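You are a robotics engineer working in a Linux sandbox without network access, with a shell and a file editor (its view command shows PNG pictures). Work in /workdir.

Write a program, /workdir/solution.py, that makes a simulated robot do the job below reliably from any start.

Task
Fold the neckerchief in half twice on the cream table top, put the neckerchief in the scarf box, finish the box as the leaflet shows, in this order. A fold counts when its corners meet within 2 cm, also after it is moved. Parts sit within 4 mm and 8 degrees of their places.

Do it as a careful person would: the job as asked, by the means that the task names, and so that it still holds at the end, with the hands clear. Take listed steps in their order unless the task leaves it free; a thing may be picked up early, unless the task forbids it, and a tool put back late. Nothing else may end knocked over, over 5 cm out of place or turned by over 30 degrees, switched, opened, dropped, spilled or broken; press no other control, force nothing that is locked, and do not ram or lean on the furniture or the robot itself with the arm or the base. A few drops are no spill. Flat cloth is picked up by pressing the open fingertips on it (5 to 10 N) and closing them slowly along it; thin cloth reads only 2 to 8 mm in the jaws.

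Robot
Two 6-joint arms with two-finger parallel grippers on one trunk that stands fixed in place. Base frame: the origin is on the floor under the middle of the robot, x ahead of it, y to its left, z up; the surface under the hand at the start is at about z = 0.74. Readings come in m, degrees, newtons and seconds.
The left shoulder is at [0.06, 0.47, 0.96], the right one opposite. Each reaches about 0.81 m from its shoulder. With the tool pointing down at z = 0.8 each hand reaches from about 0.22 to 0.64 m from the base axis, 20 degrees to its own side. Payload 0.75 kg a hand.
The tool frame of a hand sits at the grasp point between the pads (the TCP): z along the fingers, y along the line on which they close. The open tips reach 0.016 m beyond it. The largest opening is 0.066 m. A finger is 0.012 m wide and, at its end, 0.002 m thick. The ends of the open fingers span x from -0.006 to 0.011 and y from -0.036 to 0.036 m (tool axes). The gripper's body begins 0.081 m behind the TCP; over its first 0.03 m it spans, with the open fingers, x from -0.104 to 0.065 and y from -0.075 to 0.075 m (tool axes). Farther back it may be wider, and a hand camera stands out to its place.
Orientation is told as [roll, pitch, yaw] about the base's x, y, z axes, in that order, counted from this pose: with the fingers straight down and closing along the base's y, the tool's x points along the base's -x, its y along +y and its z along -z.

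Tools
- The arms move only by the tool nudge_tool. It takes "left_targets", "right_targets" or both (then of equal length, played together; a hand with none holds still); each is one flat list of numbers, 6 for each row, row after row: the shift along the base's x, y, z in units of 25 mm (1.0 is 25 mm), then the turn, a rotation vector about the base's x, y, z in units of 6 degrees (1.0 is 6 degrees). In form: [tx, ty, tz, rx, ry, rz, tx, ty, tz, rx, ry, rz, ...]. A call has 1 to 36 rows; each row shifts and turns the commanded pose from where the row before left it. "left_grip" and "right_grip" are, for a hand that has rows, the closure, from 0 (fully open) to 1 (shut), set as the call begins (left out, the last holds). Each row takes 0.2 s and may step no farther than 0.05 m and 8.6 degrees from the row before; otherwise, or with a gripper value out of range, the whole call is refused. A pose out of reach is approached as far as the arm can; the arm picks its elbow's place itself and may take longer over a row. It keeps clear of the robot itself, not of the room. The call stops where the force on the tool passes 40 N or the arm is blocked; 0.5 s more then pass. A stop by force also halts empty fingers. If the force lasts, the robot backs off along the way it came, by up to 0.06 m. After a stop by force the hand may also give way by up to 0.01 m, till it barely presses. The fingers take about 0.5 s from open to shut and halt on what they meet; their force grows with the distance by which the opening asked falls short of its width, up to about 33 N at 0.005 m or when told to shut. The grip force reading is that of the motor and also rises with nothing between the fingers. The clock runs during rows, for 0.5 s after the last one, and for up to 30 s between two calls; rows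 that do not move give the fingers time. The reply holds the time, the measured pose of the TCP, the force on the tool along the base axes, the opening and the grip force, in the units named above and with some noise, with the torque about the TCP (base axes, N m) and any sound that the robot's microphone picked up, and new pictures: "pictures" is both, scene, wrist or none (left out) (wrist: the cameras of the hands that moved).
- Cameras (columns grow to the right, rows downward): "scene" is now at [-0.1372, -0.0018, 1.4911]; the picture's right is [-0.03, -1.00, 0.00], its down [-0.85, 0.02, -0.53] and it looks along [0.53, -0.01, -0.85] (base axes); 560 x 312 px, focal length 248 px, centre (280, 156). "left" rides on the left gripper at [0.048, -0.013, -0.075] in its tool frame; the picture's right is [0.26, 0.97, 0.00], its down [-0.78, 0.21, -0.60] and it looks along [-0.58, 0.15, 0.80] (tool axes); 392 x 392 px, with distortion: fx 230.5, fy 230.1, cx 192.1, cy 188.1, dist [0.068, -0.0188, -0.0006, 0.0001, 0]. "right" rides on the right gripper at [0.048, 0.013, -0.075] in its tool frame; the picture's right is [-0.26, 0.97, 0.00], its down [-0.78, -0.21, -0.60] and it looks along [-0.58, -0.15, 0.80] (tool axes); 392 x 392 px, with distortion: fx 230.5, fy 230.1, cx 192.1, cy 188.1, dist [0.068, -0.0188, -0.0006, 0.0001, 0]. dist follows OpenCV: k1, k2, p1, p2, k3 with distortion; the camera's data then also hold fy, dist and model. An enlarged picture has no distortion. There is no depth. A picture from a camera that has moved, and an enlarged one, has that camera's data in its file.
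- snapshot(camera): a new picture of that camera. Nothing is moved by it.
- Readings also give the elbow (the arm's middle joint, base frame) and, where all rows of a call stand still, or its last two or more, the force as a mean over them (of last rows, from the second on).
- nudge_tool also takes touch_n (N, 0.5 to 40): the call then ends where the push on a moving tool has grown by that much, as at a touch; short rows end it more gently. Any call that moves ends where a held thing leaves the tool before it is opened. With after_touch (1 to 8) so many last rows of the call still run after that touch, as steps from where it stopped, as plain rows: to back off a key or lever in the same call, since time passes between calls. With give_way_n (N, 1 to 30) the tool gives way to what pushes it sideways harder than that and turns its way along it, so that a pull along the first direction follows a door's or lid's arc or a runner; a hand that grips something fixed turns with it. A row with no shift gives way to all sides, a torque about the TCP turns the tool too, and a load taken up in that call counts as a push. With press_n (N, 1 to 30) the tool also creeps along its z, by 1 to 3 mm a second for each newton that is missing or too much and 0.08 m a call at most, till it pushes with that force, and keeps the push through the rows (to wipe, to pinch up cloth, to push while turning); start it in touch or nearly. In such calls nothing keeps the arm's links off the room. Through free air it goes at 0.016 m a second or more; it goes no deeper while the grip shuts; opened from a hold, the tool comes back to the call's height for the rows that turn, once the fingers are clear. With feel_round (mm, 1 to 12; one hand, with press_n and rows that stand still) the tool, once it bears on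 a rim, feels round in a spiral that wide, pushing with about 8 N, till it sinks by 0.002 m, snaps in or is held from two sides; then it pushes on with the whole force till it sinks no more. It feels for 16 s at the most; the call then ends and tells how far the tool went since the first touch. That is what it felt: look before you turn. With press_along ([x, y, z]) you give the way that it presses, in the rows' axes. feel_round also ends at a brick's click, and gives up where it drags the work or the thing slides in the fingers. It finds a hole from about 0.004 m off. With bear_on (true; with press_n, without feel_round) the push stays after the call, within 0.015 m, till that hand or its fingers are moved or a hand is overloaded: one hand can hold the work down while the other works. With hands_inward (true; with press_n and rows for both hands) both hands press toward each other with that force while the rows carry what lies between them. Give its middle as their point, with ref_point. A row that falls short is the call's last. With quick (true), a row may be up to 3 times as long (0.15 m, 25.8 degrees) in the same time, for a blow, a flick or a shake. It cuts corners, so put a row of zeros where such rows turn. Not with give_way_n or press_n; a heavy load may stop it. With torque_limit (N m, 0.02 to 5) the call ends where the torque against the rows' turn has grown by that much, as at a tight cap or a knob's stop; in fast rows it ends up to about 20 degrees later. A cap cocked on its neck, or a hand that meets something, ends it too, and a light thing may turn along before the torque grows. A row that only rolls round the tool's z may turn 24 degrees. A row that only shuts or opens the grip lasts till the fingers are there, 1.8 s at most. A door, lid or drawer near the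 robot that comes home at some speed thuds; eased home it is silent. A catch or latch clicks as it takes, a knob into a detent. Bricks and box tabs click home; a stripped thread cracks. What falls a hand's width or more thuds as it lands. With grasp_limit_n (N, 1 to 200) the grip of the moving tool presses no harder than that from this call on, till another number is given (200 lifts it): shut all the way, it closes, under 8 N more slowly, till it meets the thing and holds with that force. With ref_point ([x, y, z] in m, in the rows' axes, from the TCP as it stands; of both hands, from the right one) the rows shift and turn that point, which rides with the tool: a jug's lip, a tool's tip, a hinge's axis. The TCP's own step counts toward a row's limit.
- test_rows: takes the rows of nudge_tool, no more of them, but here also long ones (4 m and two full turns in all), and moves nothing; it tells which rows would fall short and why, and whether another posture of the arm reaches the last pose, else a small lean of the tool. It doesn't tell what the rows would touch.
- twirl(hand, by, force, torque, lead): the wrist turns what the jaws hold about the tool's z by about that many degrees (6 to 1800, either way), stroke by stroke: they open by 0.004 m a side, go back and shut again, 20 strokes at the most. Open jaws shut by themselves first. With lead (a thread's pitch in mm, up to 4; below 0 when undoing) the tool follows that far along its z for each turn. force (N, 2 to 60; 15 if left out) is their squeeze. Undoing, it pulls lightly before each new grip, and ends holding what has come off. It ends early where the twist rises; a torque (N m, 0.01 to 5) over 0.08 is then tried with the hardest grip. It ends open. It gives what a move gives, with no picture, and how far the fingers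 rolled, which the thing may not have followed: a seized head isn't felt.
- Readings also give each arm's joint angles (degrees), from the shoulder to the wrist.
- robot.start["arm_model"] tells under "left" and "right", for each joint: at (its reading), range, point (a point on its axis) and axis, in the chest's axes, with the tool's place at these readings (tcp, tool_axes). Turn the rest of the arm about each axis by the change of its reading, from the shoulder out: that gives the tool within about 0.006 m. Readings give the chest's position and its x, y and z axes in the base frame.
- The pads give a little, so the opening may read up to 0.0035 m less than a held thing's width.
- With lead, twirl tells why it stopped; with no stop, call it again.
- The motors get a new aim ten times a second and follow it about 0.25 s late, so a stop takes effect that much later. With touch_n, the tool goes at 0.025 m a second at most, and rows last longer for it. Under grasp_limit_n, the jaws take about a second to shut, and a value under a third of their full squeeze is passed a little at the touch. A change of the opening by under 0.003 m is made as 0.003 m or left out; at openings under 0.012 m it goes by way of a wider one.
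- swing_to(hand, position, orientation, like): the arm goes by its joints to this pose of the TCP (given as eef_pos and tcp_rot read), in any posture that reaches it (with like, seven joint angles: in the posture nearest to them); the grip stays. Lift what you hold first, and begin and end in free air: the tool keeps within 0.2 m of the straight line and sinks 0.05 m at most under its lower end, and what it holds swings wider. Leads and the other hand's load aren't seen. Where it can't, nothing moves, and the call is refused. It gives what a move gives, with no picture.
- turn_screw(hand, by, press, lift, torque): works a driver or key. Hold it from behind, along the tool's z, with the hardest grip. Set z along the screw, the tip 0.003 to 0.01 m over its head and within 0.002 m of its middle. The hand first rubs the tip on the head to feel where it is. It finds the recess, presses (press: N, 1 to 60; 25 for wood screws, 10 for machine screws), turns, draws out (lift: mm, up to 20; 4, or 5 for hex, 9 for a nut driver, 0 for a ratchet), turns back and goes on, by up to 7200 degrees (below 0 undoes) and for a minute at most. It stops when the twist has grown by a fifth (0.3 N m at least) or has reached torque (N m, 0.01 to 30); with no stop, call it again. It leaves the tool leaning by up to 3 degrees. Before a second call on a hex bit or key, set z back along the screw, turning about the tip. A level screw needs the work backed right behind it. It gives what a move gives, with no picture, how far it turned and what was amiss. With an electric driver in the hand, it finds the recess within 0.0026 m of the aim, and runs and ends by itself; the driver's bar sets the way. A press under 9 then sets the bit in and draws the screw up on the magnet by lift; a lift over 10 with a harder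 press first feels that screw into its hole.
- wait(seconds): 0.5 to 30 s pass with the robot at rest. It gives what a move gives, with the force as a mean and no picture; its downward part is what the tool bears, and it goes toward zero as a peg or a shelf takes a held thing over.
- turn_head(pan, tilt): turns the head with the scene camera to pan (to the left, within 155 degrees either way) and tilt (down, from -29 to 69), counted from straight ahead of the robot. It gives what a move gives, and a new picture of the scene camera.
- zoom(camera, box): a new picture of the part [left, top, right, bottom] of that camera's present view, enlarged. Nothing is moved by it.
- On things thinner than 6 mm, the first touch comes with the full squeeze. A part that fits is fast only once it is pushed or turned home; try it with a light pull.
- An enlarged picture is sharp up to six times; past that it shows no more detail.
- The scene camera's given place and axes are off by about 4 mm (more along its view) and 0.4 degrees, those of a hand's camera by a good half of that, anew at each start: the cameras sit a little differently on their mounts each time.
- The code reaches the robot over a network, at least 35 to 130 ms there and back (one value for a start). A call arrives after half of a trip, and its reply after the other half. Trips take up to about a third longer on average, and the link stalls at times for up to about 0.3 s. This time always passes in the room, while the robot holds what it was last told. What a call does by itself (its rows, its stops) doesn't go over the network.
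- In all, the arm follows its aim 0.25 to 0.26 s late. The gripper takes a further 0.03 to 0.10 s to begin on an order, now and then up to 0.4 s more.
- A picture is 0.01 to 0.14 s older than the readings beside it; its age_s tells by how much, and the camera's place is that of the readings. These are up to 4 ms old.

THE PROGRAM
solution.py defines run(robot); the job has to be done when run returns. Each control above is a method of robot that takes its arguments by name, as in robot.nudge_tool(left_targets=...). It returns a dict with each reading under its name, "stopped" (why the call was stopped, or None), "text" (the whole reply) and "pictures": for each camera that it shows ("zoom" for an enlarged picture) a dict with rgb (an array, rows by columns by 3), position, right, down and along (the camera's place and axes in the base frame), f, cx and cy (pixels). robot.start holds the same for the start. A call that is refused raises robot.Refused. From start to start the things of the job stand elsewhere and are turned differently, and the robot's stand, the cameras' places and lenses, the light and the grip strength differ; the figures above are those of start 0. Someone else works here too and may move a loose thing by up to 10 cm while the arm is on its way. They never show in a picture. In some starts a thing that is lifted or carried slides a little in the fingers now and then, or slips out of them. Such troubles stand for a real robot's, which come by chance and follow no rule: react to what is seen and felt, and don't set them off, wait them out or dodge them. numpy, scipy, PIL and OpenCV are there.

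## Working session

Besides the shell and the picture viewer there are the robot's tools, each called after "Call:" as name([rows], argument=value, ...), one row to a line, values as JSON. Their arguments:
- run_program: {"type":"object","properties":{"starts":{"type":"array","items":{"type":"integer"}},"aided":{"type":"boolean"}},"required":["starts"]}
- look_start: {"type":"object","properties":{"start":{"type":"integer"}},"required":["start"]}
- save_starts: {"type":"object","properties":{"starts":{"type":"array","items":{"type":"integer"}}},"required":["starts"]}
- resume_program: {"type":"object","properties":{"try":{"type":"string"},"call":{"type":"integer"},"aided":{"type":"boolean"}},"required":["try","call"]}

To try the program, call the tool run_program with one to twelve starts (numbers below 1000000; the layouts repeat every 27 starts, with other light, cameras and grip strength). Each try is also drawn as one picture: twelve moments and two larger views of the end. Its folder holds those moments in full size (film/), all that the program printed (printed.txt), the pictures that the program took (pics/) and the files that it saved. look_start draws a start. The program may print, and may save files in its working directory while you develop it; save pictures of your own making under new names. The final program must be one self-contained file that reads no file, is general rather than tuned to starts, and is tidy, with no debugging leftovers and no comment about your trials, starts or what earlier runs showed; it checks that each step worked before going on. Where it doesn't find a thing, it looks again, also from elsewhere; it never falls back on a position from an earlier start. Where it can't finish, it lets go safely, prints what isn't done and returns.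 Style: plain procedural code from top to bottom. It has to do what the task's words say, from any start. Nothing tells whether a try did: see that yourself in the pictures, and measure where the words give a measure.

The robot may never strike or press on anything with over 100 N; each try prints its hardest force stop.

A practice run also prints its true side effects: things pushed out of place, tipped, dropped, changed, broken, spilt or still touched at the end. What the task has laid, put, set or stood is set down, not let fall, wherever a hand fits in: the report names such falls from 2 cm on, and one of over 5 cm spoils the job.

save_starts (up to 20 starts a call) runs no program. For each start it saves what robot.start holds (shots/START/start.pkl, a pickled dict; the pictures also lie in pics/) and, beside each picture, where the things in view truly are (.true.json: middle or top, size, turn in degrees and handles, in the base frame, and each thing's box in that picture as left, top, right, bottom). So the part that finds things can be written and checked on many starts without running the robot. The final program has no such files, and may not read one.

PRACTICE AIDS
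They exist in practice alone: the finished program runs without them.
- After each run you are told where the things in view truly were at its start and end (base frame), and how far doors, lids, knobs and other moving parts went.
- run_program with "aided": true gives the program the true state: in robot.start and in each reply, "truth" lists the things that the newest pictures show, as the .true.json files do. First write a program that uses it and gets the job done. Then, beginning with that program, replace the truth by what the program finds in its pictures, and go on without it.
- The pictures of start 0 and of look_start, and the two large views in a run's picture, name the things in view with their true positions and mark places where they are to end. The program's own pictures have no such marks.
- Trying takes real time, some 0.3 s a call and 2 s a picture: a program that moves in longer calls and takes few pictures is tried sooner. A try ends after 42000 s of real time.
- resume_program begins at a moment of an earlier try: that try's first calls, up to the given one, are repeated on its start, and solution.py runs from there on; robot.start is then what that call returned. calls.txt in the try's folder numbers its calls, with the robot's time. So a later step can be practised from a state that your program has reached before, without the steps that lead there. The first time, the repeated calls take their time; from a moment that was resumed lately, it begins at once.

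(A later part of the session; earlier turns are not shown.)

View /workdir/tmp/a.png

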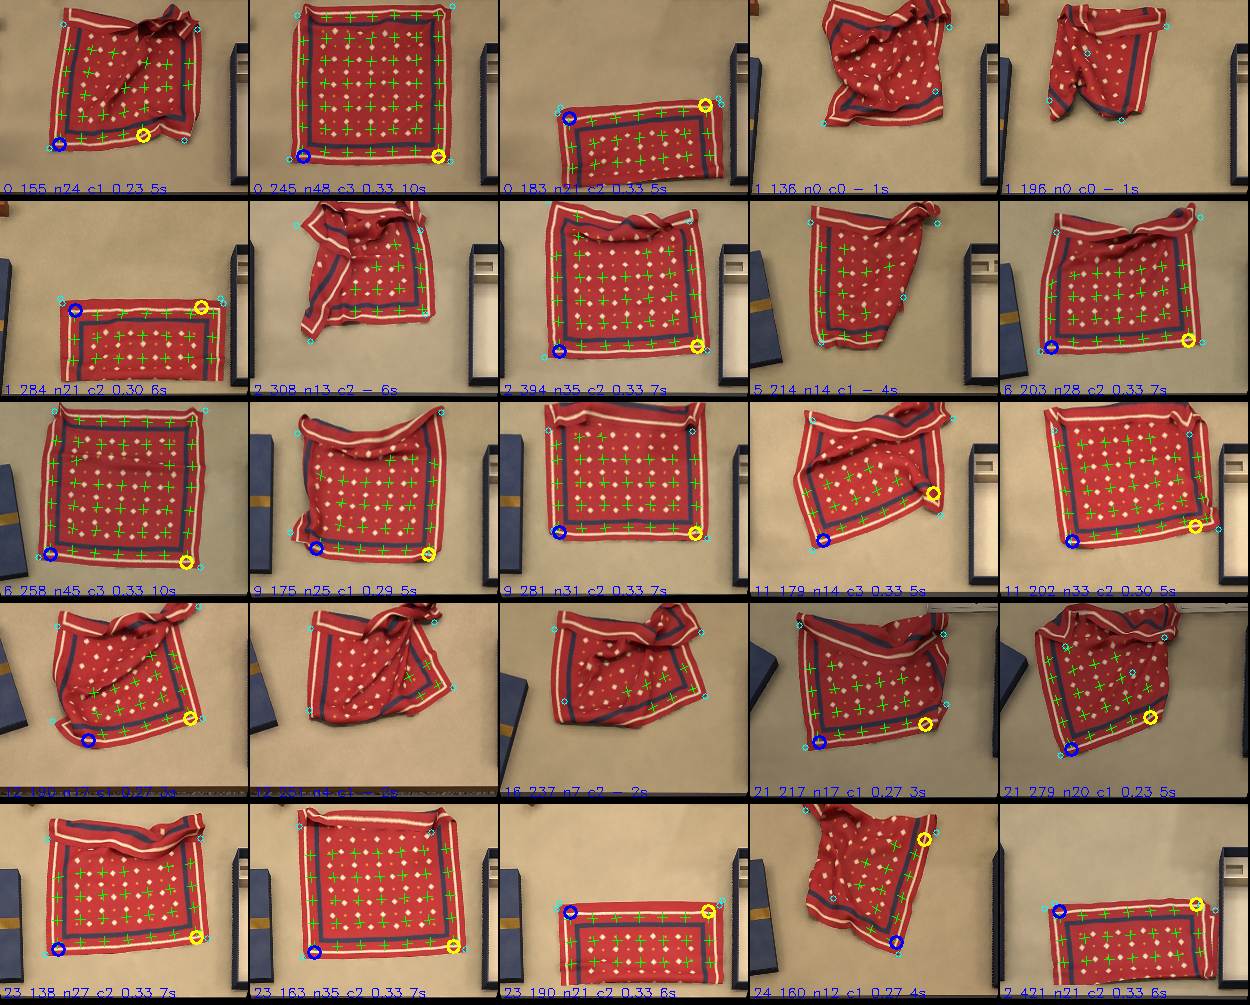

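```bash
cd /workdir; ls; wc -l dev/*.py
```

```text
dev
pics
runs
shots
solution.py
start0
tmp
    14 dev/arm.py
    38 dev/base0.py
    12 dev/build.py
     8 dev/ed.py
    16 dev/m_all.py
    15 dev/m_cal.py
    12 dev/m_g.py
    16 dev/m_look.py
    10 dev/m_t.py
    21 dev/m_x.py
     9 dev/m_y.py
    37 dev/mock.py
    59 dev/off.py
   445 dev/p1_core.py
   217 dev/p2_calib.py
   124 dev/p3_see.py
   333 dev/p4_gifts.py
   173 dev/p5_lid.py
   209 dev/p6_print.py
   269 dev/p7_cloth.py
   225 dev/p7b_fold.py
   129 dev/p7c_job.py
    85 dev/p8_dev.py
    67 dev/vis.py
    13 dev/x_util.py
  2556 total
```

```bash
cd /workdir; cat dev/p1_core.py dev/p8_dev.py dev/m_all.py
```

```text
"""Folds the neckerchief twice, packs it and five small gifts into the scarf box, and puts the lid on.

All lengths are in metres in the base frame and all angles in degrees, joint angles (radians) apart.
"""
import cv2
import numpy as np
from scipy.ndimage import map_coordinates
from scipy.optimize import least_squares
from scipy.spatial import ConvexHull
from scipy.spatial.transform import Rotation

HANDS = ("left", "right")
SIDE = {"left": 1, "right": -1}
OTHER = {"left": "right", "right": "left"}
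JOINTS = [0, 1, 3, 4, 5, 6]                 # the third of the seven readings is no joint
UP = np.array([0.0, 0.0, 1.0])
FINGERS_DOWN = np.diag([-1.0, 1.0, -1.0])
TIP = 0.016                                 # fingertips beyond the TCP
JAWS = 0.066                                # widest opening

W = {}                                      # the robot, its last reply and all that has been measured


class Trouble(Exception):
    """A step that cannot be finished."""


# ---------------------------------------------------------------- geometry

def unit(v):
    v = np.asarray(v, float)
    return v / max(np.linalg.norm(v), 1e-12)


def dist(a, b):
    return float(np.linalg.norm(np.asarray(a, float) - np.asarray(b, float)))


def wrap(angle, period=360.0):
    return (angle + period / 2) % period - period / 2


def heading(angle):
    return np.array([np.cos(np.radians(angle)), np.sin(np.radians(angle))])


def bearing(v):
    return float(np.degrees(np.arctan2(v[1], v[0])))


def turn(rotvec):
    return cv2.Rodrigues(np.asarray(rotvec, float))[0]


def turn_of(matrix):
    return Rotation.from_matrix(matrix).as_rotvec()


def frame(position, rotation=None):
    T = np.eye(4)
    T[:3, 3] = position
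    if rotation is not None:
        T[:3, :3] = rotation
    return T


def apply(T, points):
    return np.asarray(points, float) @ T[:3, :3].T + T[:3, 3]


def shifted(T, by):
    return frame(T[:3, 3] + by, T[:3, :3])


def above(xy, height):
    """The point that lies `height` over the table at xy."""
    return np.array([xy[0], xy[1], W["table"] + height])


def flat_frame(place, height=0.0):
    """The frame of a thing that lies level at place = (x, y, yaw)."""
    return frame(above(place, height), turn(UP * np.radians(place[2])))


def tool_pose(point, yaw, lean=0.0, toward=None, depth=TIP):
    """The TCP pose that has the point `depth` along the fingers at `point`.

    The jaws close across the direction `yaw`; the fingers lean by `lean` toward the direction `toward`.
    """
    axis = np.append(heading((yaw if toward is None else toward) - 90), 0)
    R = turn(axis * np.radians(lean)) @ turn(UP * np.radians(yaw)) @ FINGERS_DOWN
    return frame(np.asarray(point, float) - depth * R[:, 2], R)


def between(A, B, t):
    R = turn(t * turn_of(B[:3, :3] @ A[:3, :3].T)) @ A[:3, :3]
    return frame(A[:3, 3] * (1 - t) + B[:3, 3] * t, R)


def gap(A, B):
    """The distance and the angle between two poses."""
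    return dist(A[:3, 3], B[:3, 3]), float(np.degrees(np.linalg.norm(turn_of(B[:3, :3] @ A[:3, :3].T))))


# ---------------------------------------------------------------- the arms

def load_arms(start):
    chest = np.array(start["chest position"])
    for hand in HANDS:
        model = start["arm_model"][hand]
        W[hand] = {
            "at": np.radians(model["at"])[JOINTS],
            "range": np.radians(model["range"])[JOINTS],
            "axes": np.array([unit(model["axis"][j]) for j in JOINTS]),
            "points": np.array(model["point"])[JOINTS] + chest,
            "tool": frame(model["tcp"] + chest, Rotation.from_matrix(np.array(model["tool_axes"]).T).as_matrix()),
            "offsets": np.zeros(6),         # true joint angles minus their readings
            "base": np.eye(4),              # true place of the whole arm, from its given one
            "mount": np.eye(4),             # true place of the hand's camera, from its given one
        }


def chain(hand, q):
    """The tool pose at the joint angles q, with each joint's axis and a point on it."""
    arm, T, axes, points = W[hand], np.eye(4), [], []
    for axis, point, angle in zip(arm["axes"], arm["points"], q - arm["at"]):
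        axes.append(T[:3, :3] @ axis)
        points.append(apply(T, point))
        R = turn(axis * angle)
        T = T @ frame(point - R @ point, R)
    return T @ arm["tool"], np.array(axes), np.array(points)


def shoulder(hand):
    return W[hand]["points"][1]


def outward(hand, point):
    """The direction from the hand's shoulder to a point."""
    return bearing(np.asarray(point)[:2] - shoulder(hand)[:2])


def solve_arm(hand, goal, seed=None, margin=3.0):
    """True joint angles, elbow up, that give the pose; None if the arm cannot take it."""
    goal = np.linalg.inv(W[hand]["base"]) @ goal
    if seed is None:
        waist = np.radians(outward(hand, goal[:3, 3] - 0.2 * goal[:3, 2])) * W[hand]["axes"][0][2]
        q = np.array([waist, 0.3, 1.4, 0.0, 1.2, 0.0])
        T, axes, _ = chain(hand, q)
        x = turn(np.cross(goal[:3, 2], T[:3, 2])) @ goal[:3, 0]
        q[5] = np.arctan2(np.cross(T[:3, 0], x) @ axes[5], T[:3, 0] @ x)
    else:
        q = np.array(seed)
    for _ in range(40):
        T, axes, points = chain(hand, q)
        error = np.r_[goal[:3, 3] - T[:3, 3], 0.2 * turn_of(goal[:3, :3] @ T[:3, :3].T)]
        if np.linalg.norm(error) < 2e-5:
            break
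        J = np.vstack([np.cross(axes, T[:3, 3] - points).T, 0.2 * axes.T])
        step = np.linalg.solve(J.T @ J + 1e-5 * np.eye(6), J.T @ error)
        q += step * min(1.0, 0.3 / np.abs(step).max())
    else:
        return None
    if seed is None:
        q[5] = wrap(q[5], 2 * np.pi)
    low, high = W[hand]["range"].T
    room = np.radians(margin)
    if (q < low + room).any() or (q > high - room).any():
        return None
    if q[2] < np.radians(20) + room or q[2] > np.radians(155):
        return None                         # stretched or folded up
    if margin >= 0 and (q[4] < np.radians(12) or abs(q[3]) > np.radians(100)):
        return None                         # close to a wrist flip
    return q


def reaches(hand, *poses, margin=3.0):
    """Whether the arm can pass through these poses, one after the other."""
    q = None
    for T in poses:
        q = solve_arm(hand, T, q, margin)
        if q is None:
            return False
    return True


def read_joints(hand, reply=None):
    return np.radians((reply or W["reply"])[hand + "_joint angles"])[JOINTS]


def read_pose(hand, reply=None):
    reply = reply or W["reply"]
    R = Rotation.from_euler("xyz", reply[hand + "_tcp_rot"], degrees=True).as_matrix()
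    return frame(reply[hand + "_eef_pos"], R @ FINGERS_DOWN)


def correction(hand, q, errors):
    """What takes a pose as read at the joint readings q to the true one."""
    return errors["base"] @ chain(hand, q + errors["offsets"])[0] @ np.linalg.inv(chain(hand, q)[0])


def pose(hand):
    """The true pose of the TCP."""
    return correction(hand, read_joints(hand), W[hand]) @ read_pose(hand)


def tips(hand):
    return apply(pose(hand), [0, 0, TIP])


def yaw_of(hand):
    """The yaw that the hand has once its lean is taken out, within half a turn of the way from its shoulder."""
    R = pose(hand)[:3, :3]
    R = turn(unit(np.cross(R[:, 2], -UP)) * np.arccos(np.clip(-R[2, 2], -1, 1))) @ R
    out = outward(hand, tips(hand))
    return out + wrap(bearing(-R[:, 0]) - out)


def opening(hand):
    return W["reply"][hand + "_grip_width"]


# ---------------------------------------------------------------- moving

def nudge(rows, grips=None, **options):
    """One call of nudge_tool. rows: for each hand (n, 6) steps in metres and radians; grips: openings."""
    scale = np.array([1 / 0.025] * 3 + [np.degrees(1) / 6] * 3)
    for hand, steps in rows.items():
        options[hand + "_targets"] = (np.asarray(steps, float) * scale).ravel().tolist()
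    for hand, width in (grips or {}).items():
        options[hand + "_grip"] = float(np.clip(1 - width / JAWS, 0, 1))
    W["reply"] = W["robot"].nudge_tool(**options)
    return W["reply"]


def still(hands, count=1, grips=None, **options):
    return nudge({hand: np.zeros((count, 6)) for hand in hands}, grips, **options)


def play(postures, rest=0, grips=None, **options):
    """Takes the arms through true joint angles, one set a row, and then rests for some rows."""
    rows = {}
    for hand, path in postures.items():
        poses = [chain(hand, q - W[hand]["offsets"])[0] for q in path]
        poses.insert(0, chain(hand, read_joints(hand))[0])
        poses[0][:3, 3] = read_pose(hand)[:3, 3]
        rows[hand] = [np.r_[B[:3, 3] - A[:3, 3], turn_of(B[:3, :3] @ A[:3, :3].T)] for A, B in zip(poses, poses[1:])]
        rows[hand] += [np.zeros(6)] * rest
    count = len(next(iter(rows.values())))
    calls = -(-count // 36)
    for k, part in enumerate(np.array_split(np.arange(count), calls)):
        chosen = {key: value for key, value in options.items() if key != "pictures" or k == calls - 1}
        reply = nudge({hand: [steps[i] for i in part] for hand, steps in rows.items()}, grips, **chosen)
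        if reply["stopped"]:
            break
    return reply


def posture(hand):
    return read_joints(hand) + W[hand]["offsets"]


def glide(paths, step=0.03, **options):
    """Moves each hand along straight lines through its list of poses; the hands keep time."""
    now = {hand: pose(hand) for hand in paths}
    postures = {hand: [posture(hand)] for hand in paths}
    for goals in zip(*paths.values()):
        gaps = [gap(now[hand], goal) for hand, goal in zip(paths, goals)]
        count = int(np.ceil(max(max(d / step, a / (18.0 if options.get("quick") else 7.0), 0.01) for d, a in gaps)))
        for hand, goal in zip(paths, goals):
            for i in range(1, count + 1):
                q = solve_arm(hand, between(now[hand], goal, i / count), postures[hand][-1], margin=-3.0)
                if q is None:
                    raise Trouble(f"the {hand} arm cannot follow its path")
                postures[hand].append(q)
            now[hand] = goal
    return play({hand: path[1:] for hand, path in postures.items()}, **options)


def swing(goals, step=0.04, **options):
    """Moves the hands by their joints to these poses, never lower on the way than at the lower end."""
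    ends = {}
    for hand, goal in goals.items():
        ends[hand] = solve_arm(hand, goal, margin=0.0)
        if ends[hand] is None:
            raise Trouble(f"the {hand} arm cannot reach {np.round(goal[:3, 3], 2)}")
    t = np.linspace(0, 1, 25)[:, None]
    count = 1
    for hand, end in ends.items():
        poses = [chain(hand, q)[0] for q in posture(hand) * (1 - t) + end * t]
        pace = max(max(d / step, a / 7.5) for d, a in map(gap, poses, poses[1:]))
        count = max(count, int(np.ceil(pace * 24)))
    postures = {}
    for hand, end in ends.items():
        t = np.linspace(0, 1, count + 1)[1:, None]
        floor = min(pose(hand)[2, 3], goals[hand][2, 3])
        postures[hand] = []
        for q in posture(hand) * (1 - t) + end * t:
            T = W[hand]["base"] @ chain(hand, q)[0]
            raised = solve_arm(hand, shifted(T, UP * (floor - T[2, 3])), q, -3.0) if T[2, 3] < floor else None
            postures[hand].append(q if raised is None else raised)
    return play(postures, **options)


def settle(goals, within=0.002, tries=3, **options):
    """Corrects what sag and friction have left between the hands and their goals."""
    for _ in range(tries):
        off = [hand for hand in goals if gap(pose(hand), goals[hand])[0] > within]
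        if not off:
            break
        glide({hand: [goals[hand]] for hand in off}, step=0.01, rest=1, **options)


def rest_pose(hand):
    return tool_pose(shoulder(hand) + [0.24, 0.2 * SIDE[hand], 0.06], 0)


def park(*hands, **options):
    """Takes the hands up and out to the sides, where they hide nothing from the head camera."""
    hands = [hand for hand in hands if gap(pose(hand), rest_pose(hand))[0] > 0.03]
    low = {hand: [shifted(pose(hand), UP * (W["table"] + 0.13 - tips(hand)[2]))]
           for hand in hands if tips(hand)[2] < W["table"] + 0.11}
    low = {hand: path for hand, path in low.items() if reaches(hand, pose(hand), *path, margin=-3.0)}
    if low:
        glide(low)
    if hands:
        swing({hand: rest_pose(hand) for hand in hands}, **options)


# ---------------------------------------------------------------- the cameras

def given_frame(picture):
    axes = np.stack([picture["right"], picture["down"], picture["along"]], 1)
    return frame(picture["position"], Rotation.from_matrix(axes).as_matrix())


def view_of(picture, camera):
    """A picture together with the true place of its camera."""
    view = {"rgb": picture["rgb"], "camera": camera, "given": given_frame(picture), "dist": picture.get("dist"),
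            "f": np.array([picture["f"], picture.get("fy", picture["f"])]),
            "centre": np.array([picture["cx"], picture["cy"]])}
    if camera != "scene":
        view["q"] = read_joints(camera)
        view["tool"] = pose(camera)
        view["opening"] = opening(camera)
    view["T"] = camera_frame(view, W[camera])
    return view


def camera_frame(view, errors):
    T = view["given"] @ errors["mount"]
    return T if view["camera"] == "scene" else correction(view["camera"], view["q"], errors) @ T


def distort(view, xy):
    if view["dist"] is None:
        return xy
    k1, k2, p1, p2, k3 = view["dist"]
    x, y = xy[..., 0], xy[..., 1]
    r = np.minimum(x * x + y * y, 2.5)
    gain = 1 + k1 * r + k2 * r ** 2 + k3 * r ** 3
    return np.stack([x * gain + 2 * p1 * x * y + p2 * (r + 2 * x * x),
                     y * gain + p1 * (r + 2 * y * y) + 2 * p2 * x * y], -1)


def project(view, points, T=None):
    """Pixel coordinates of points; the middle of the first pixel is (0.5, 0.5)."""
    T = view["T"] if T is None else T
    local = (np.asarray(points, float) - T[:3, 3]) @ T[:3, :3]
    return distort(view, local[..., :2] / np.maximum(local[..., 2:], 1e-3)) * view["f"] + view["centre"]


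def rays(view, pixels):
    seen = (np.asarray(pixels, float) - view["centre"]) / view["f"]
    xy = seen.copy()
    for _ in range(6):
        xy += seen - distort(view, xy)
    return np.concatenate([xy, np.ones_like(xy[..., :1])], -1) @ view["T"][:3, :3].T


def on_level(view, pixels, height):
    """Where the rays through these pixels pass at `height` over the table."""
    way, eye = rays(view, pixels), view["T"][:3, 3]
    return eye + way * ((W["table"] + height - eye[2]) / np.minimum(way[..., 2:], -1e-3))


def sample(image, pixels):
    return map_coordinates(image, [pixels[..., 1] - 0.5, pixels[..., 0] - 0.5], order=1, mode="nearest")


def in_picture(view, pixels, border=1):
    rows, columns = view["rgb"].shape[:2]
    return ((pixels > border) & (pixels < np.array([columns, rows]) - border)).all(-1)


def look():
    W["overview"] = view_of(W["robot"].snapshot(camera="scene")["pictures"]["scene"], "scene")
    return W["overview"]


def look_at(points, border=0.02):
    """An enlarged picture from the head camera that shows these points and a border round them."""
    wide = W["overview"]
    points = np.atleast_2d(points)
    pixels = project(wide, np.vstack([points + d for d in np.vstack([np.eye(3), -np.eye(3)]) * border]))
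    size = np.array(wide["rgb"].shape[1::-1])
    half = size / 2 * np.clip((np.ptp(pixels, axis=0) / size).max(), 1 / 6, 0.9)
    middle = np.clip((pixels.min(0) + pixels.max(0)) / 2, half, size - half)
    box = np.round(np.r_[middle - half, middle + half]).astype(int).tolist()
    return view_of(W["robot"].zoom(camera="scene", box=box)["pictures"]["zoom"], "scene")


def hand_view(hand):
    """The picture that came with the last reply, or a new one."""
    pictures = W["reply"]["pictures"]
    return view_of((pictures if hand in pictures else W["robot"].snapshot(camera=hand)["pictures"])[hand], hand)


def plan_of(view, low, high, height, cell):
    """The picture redrawn from above at `height` over the table: rows go with x, columns with y."""
    x, y = np.meshgrid(np.arange(low[0], high[0], cell), np.arange(low[1], high[1], cell), indexing="ij")
    pixels = project(view, np.stack([x, y, np.full_like(x, W["table"] + height)], -1))
    where = (pixels - 0.5).astype(np.float32)
    return cv2.remap(view["rgb"], where[..., 0], where[..., 1], cv2.INTER_LINEAR), in_picture(view, pixels)


def learn_tint(view):
    """Notes the colour of the cream table top in this camera: colours are told relative to it."""
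    rgb, seen = plan_of(view, (0.25, -0.6), (0.7, 0.6), 0.0, 0.005)
    colours = rgb[seen].astype(float)
    light = colours[:, 1] > 0.7 * np.percentile(colours[:, 1], 90)
    W[view["camera"]]["tint"] = np.median(colours[light], 0)


def colour(view, rgb=None, blur=0.8):
    """Redness, blueness and lightness (logarithms; the table top has zero of each)."""
    rgb = cv2.GaussianBlur((view["rgb"] if rgb is None else rgb).astype(np.float32), (0, 0), blur)
    tint = W[view["camera"]]["tint"]
    r, g, b = np.moveaxis(np.log(rgb / tint + 0.04), -1, 0) - np.log(1.04)
    return r - g, b - g, np.maximum(np.maximum(r, g), b)


def navy(view, rgb=None):
    red, blue, light = colour(view, rgb)
    return (blue - red > 0.4) & (red < 0.05) & (blue > 0.25) & (light < -0.1)


# ======== development only
import pickle, base64, zlib, time
np.set_printoptions(precision=3, suppress=True, linewidth=200)
LOG = open("log.txt", "w")
CALLS = [0]
def note(*a):
    print("%.0f #%d" % (W["reply"]["time_s"], CALLS[0]), *a, file=LOG, flush=True)
class Tap:
    def __init__(self, robot): self._r = robot; self.start = robot.start; self.Refused = robot.Refused
    def __getattr__(self, name):
        def call(**kw):
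            r = getattr(self._r, name)(**kw); CALLS[0] += 1
            if r.get("truth"):
                for t in r["truth"]: TRUTH[t["name"] + ("" if "centre" in t else " top")] = t
            if r.get("stopped") and "as much as was asked" not in r["stopped"] or "short" in r["text"]:
                note("!!", name, r.get("stopped"), [l for l in r["text"].split("\n") if "short" in l])
            for l in r["text"].split("\n"):
                if "sound" in l or "hear" in l: note("~~", l)
            return r
        return call
TRUTH = {}
def mark(name):
    pickle.dump(({k: v for k, v in W.items() if k != "robot" and isinstance(k, str)}, CALLS[0]), open("mark_%03d_%s.pkl" % (CALLS[0], name), "wb"))
    note("MARK", name, CALLS[0])
def dump(name, obj):
    pickle.dump((obj, {k: v for k, v in W.items() if k != "robot" and isinstance(k, str)}, dict(TRUTH)), open("%03d_%s.pkl" % (CALLS[0], name), "wb"))
def begin(robot):
    if STATE:
        st = robot.start
        key = min(STATE, key=lambda k: abs(k[-1] - st.get("time_s", k[-1])) + (np.abs(np.array(k[:-1]) - st["left_joint angles"]).sum() if "left_joint angles" in st else 0))
        state, n = pickle.loads(zlib.decompress(base64.b64decode(STATE[key])))
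        W.update(state); W["robot"] = Tap(robot); CALLS[0] = n; W["reply"]["pictures"] = {}
        if "left_eef_pos" in robot.start: W["reply"] = robot.start
        note("resumed", n, list(st)[:6]); look()
        return False
    W.update(robot=Tap(robot), reply=robot.start, table=0.74, scene={"mount": np.eye(4)})
    load_arms(robot.start)
    return True
def oc(tag=''):
    look()
    if 'neckerchief' not in TRUTH: return None
    t=TRUTH['neckerchief']; note(tag,np.array(t['own_corners']).ravel(),t['lies_open']); return np.array(t['own_corners'])
def st(tag,h):
    r=W['reply']; note(tag,tips(h),r[h+'_ft_force'],r[h+'_grip_width'],r[h+'_gripper_force'])
PEEK=[0]
def peek(tag,hands):
    if PEEK[0]:
        for h in hands: dump("peek_%s_%s"%(tag,h),hand_view(h))
def meet(tag):
    c=oc(tag)
    if c is not None:
        d=sorted((round(1000*dist(c[i],c[j])),i,j) for i in range(4) for j in range(i)); note(tag,'MEET',d[:2],'max',d[-1][0])
    return c
OFFSET={'left':0,'right':0}
def hanging(tag):
    c=oc()
    if c is None: return
    for h in HANDS:
        t=tips(h); k=np.argsort(abs(c[:,1]-t[1]))[:2]; note(tag,h,k,[(c[i]-t)*1000 for i in sorted(k)])
OPT={}
import os
def pick(options):
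    k=len(os.listdir('/workdir/runs')); note('PICK',k,options[k%len(options)]); return options[k%len(options)]
C0=[None]
def drawn(tag):
    c=oc()
    if c is not None and C0[0] is not None: note('DRAWN',tag,((c-C0[0])[:,1]*1000).round())
SHOTS=[]
def where():
    import traceback, sys
    return '<'.join(f.name for f in traceback.extract_tb(sys.exc_info()[2])[::-1])
def true_state(plan):
    c=meet('STATE'); dump('state',plan['view'])
    if c is None: return 'open'
    d=sorted(dist(c[i],c[j]) for i in range(4) for j in range(i))
    if d[-1]<.02: return 'twice'
    o=TRUTH['neckerchief']['lies_open']
    if d[1]<.02 and .34<d[2] and d[-1]<.42 and .42<o<.58: return 'once'
    return 'open'
def cloth_boxed():
    if not len(W['cloth']) or not over_box(np.median(W['cloth'],axis=0)) or clearance([above(np.median(W['cloth'],axis=0),0)],carton_blocks('box'))>0: return False
    v=look_at(carton_corners('box',W['box']),.02); c=meet('BOXED'); dump('boxed',v)
    return c is not None and max(dist(a,b) for a in c for b in c)<.02 and c[:,2].max()<.765
OPT.update(until=950)
def run(robot):
    V=[]
    def stage(f,*a):
        try: f(*a); note('DONE',f.__name__,*a); return True
        except Exception as e:
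            note('EXC',f.__name__,repr(e)[:200],where())
            try: put_down()
            except Exception as e: note('EXC2',repr(e)[:200],where())
    if begin(robot) and not stage(calibrate): return
    if stage(fold_into_box) or not cloth_astray():
        mark('gifts')
        for name in GIFTS: stage(pack_gift,name)
        park(*HANDS); V.append(look_at(carton_corners('box',W['box']),.02)); meet('END'); mark('lid')
        stage(close_box); park(*HANDS)
    dump('x',V)
```

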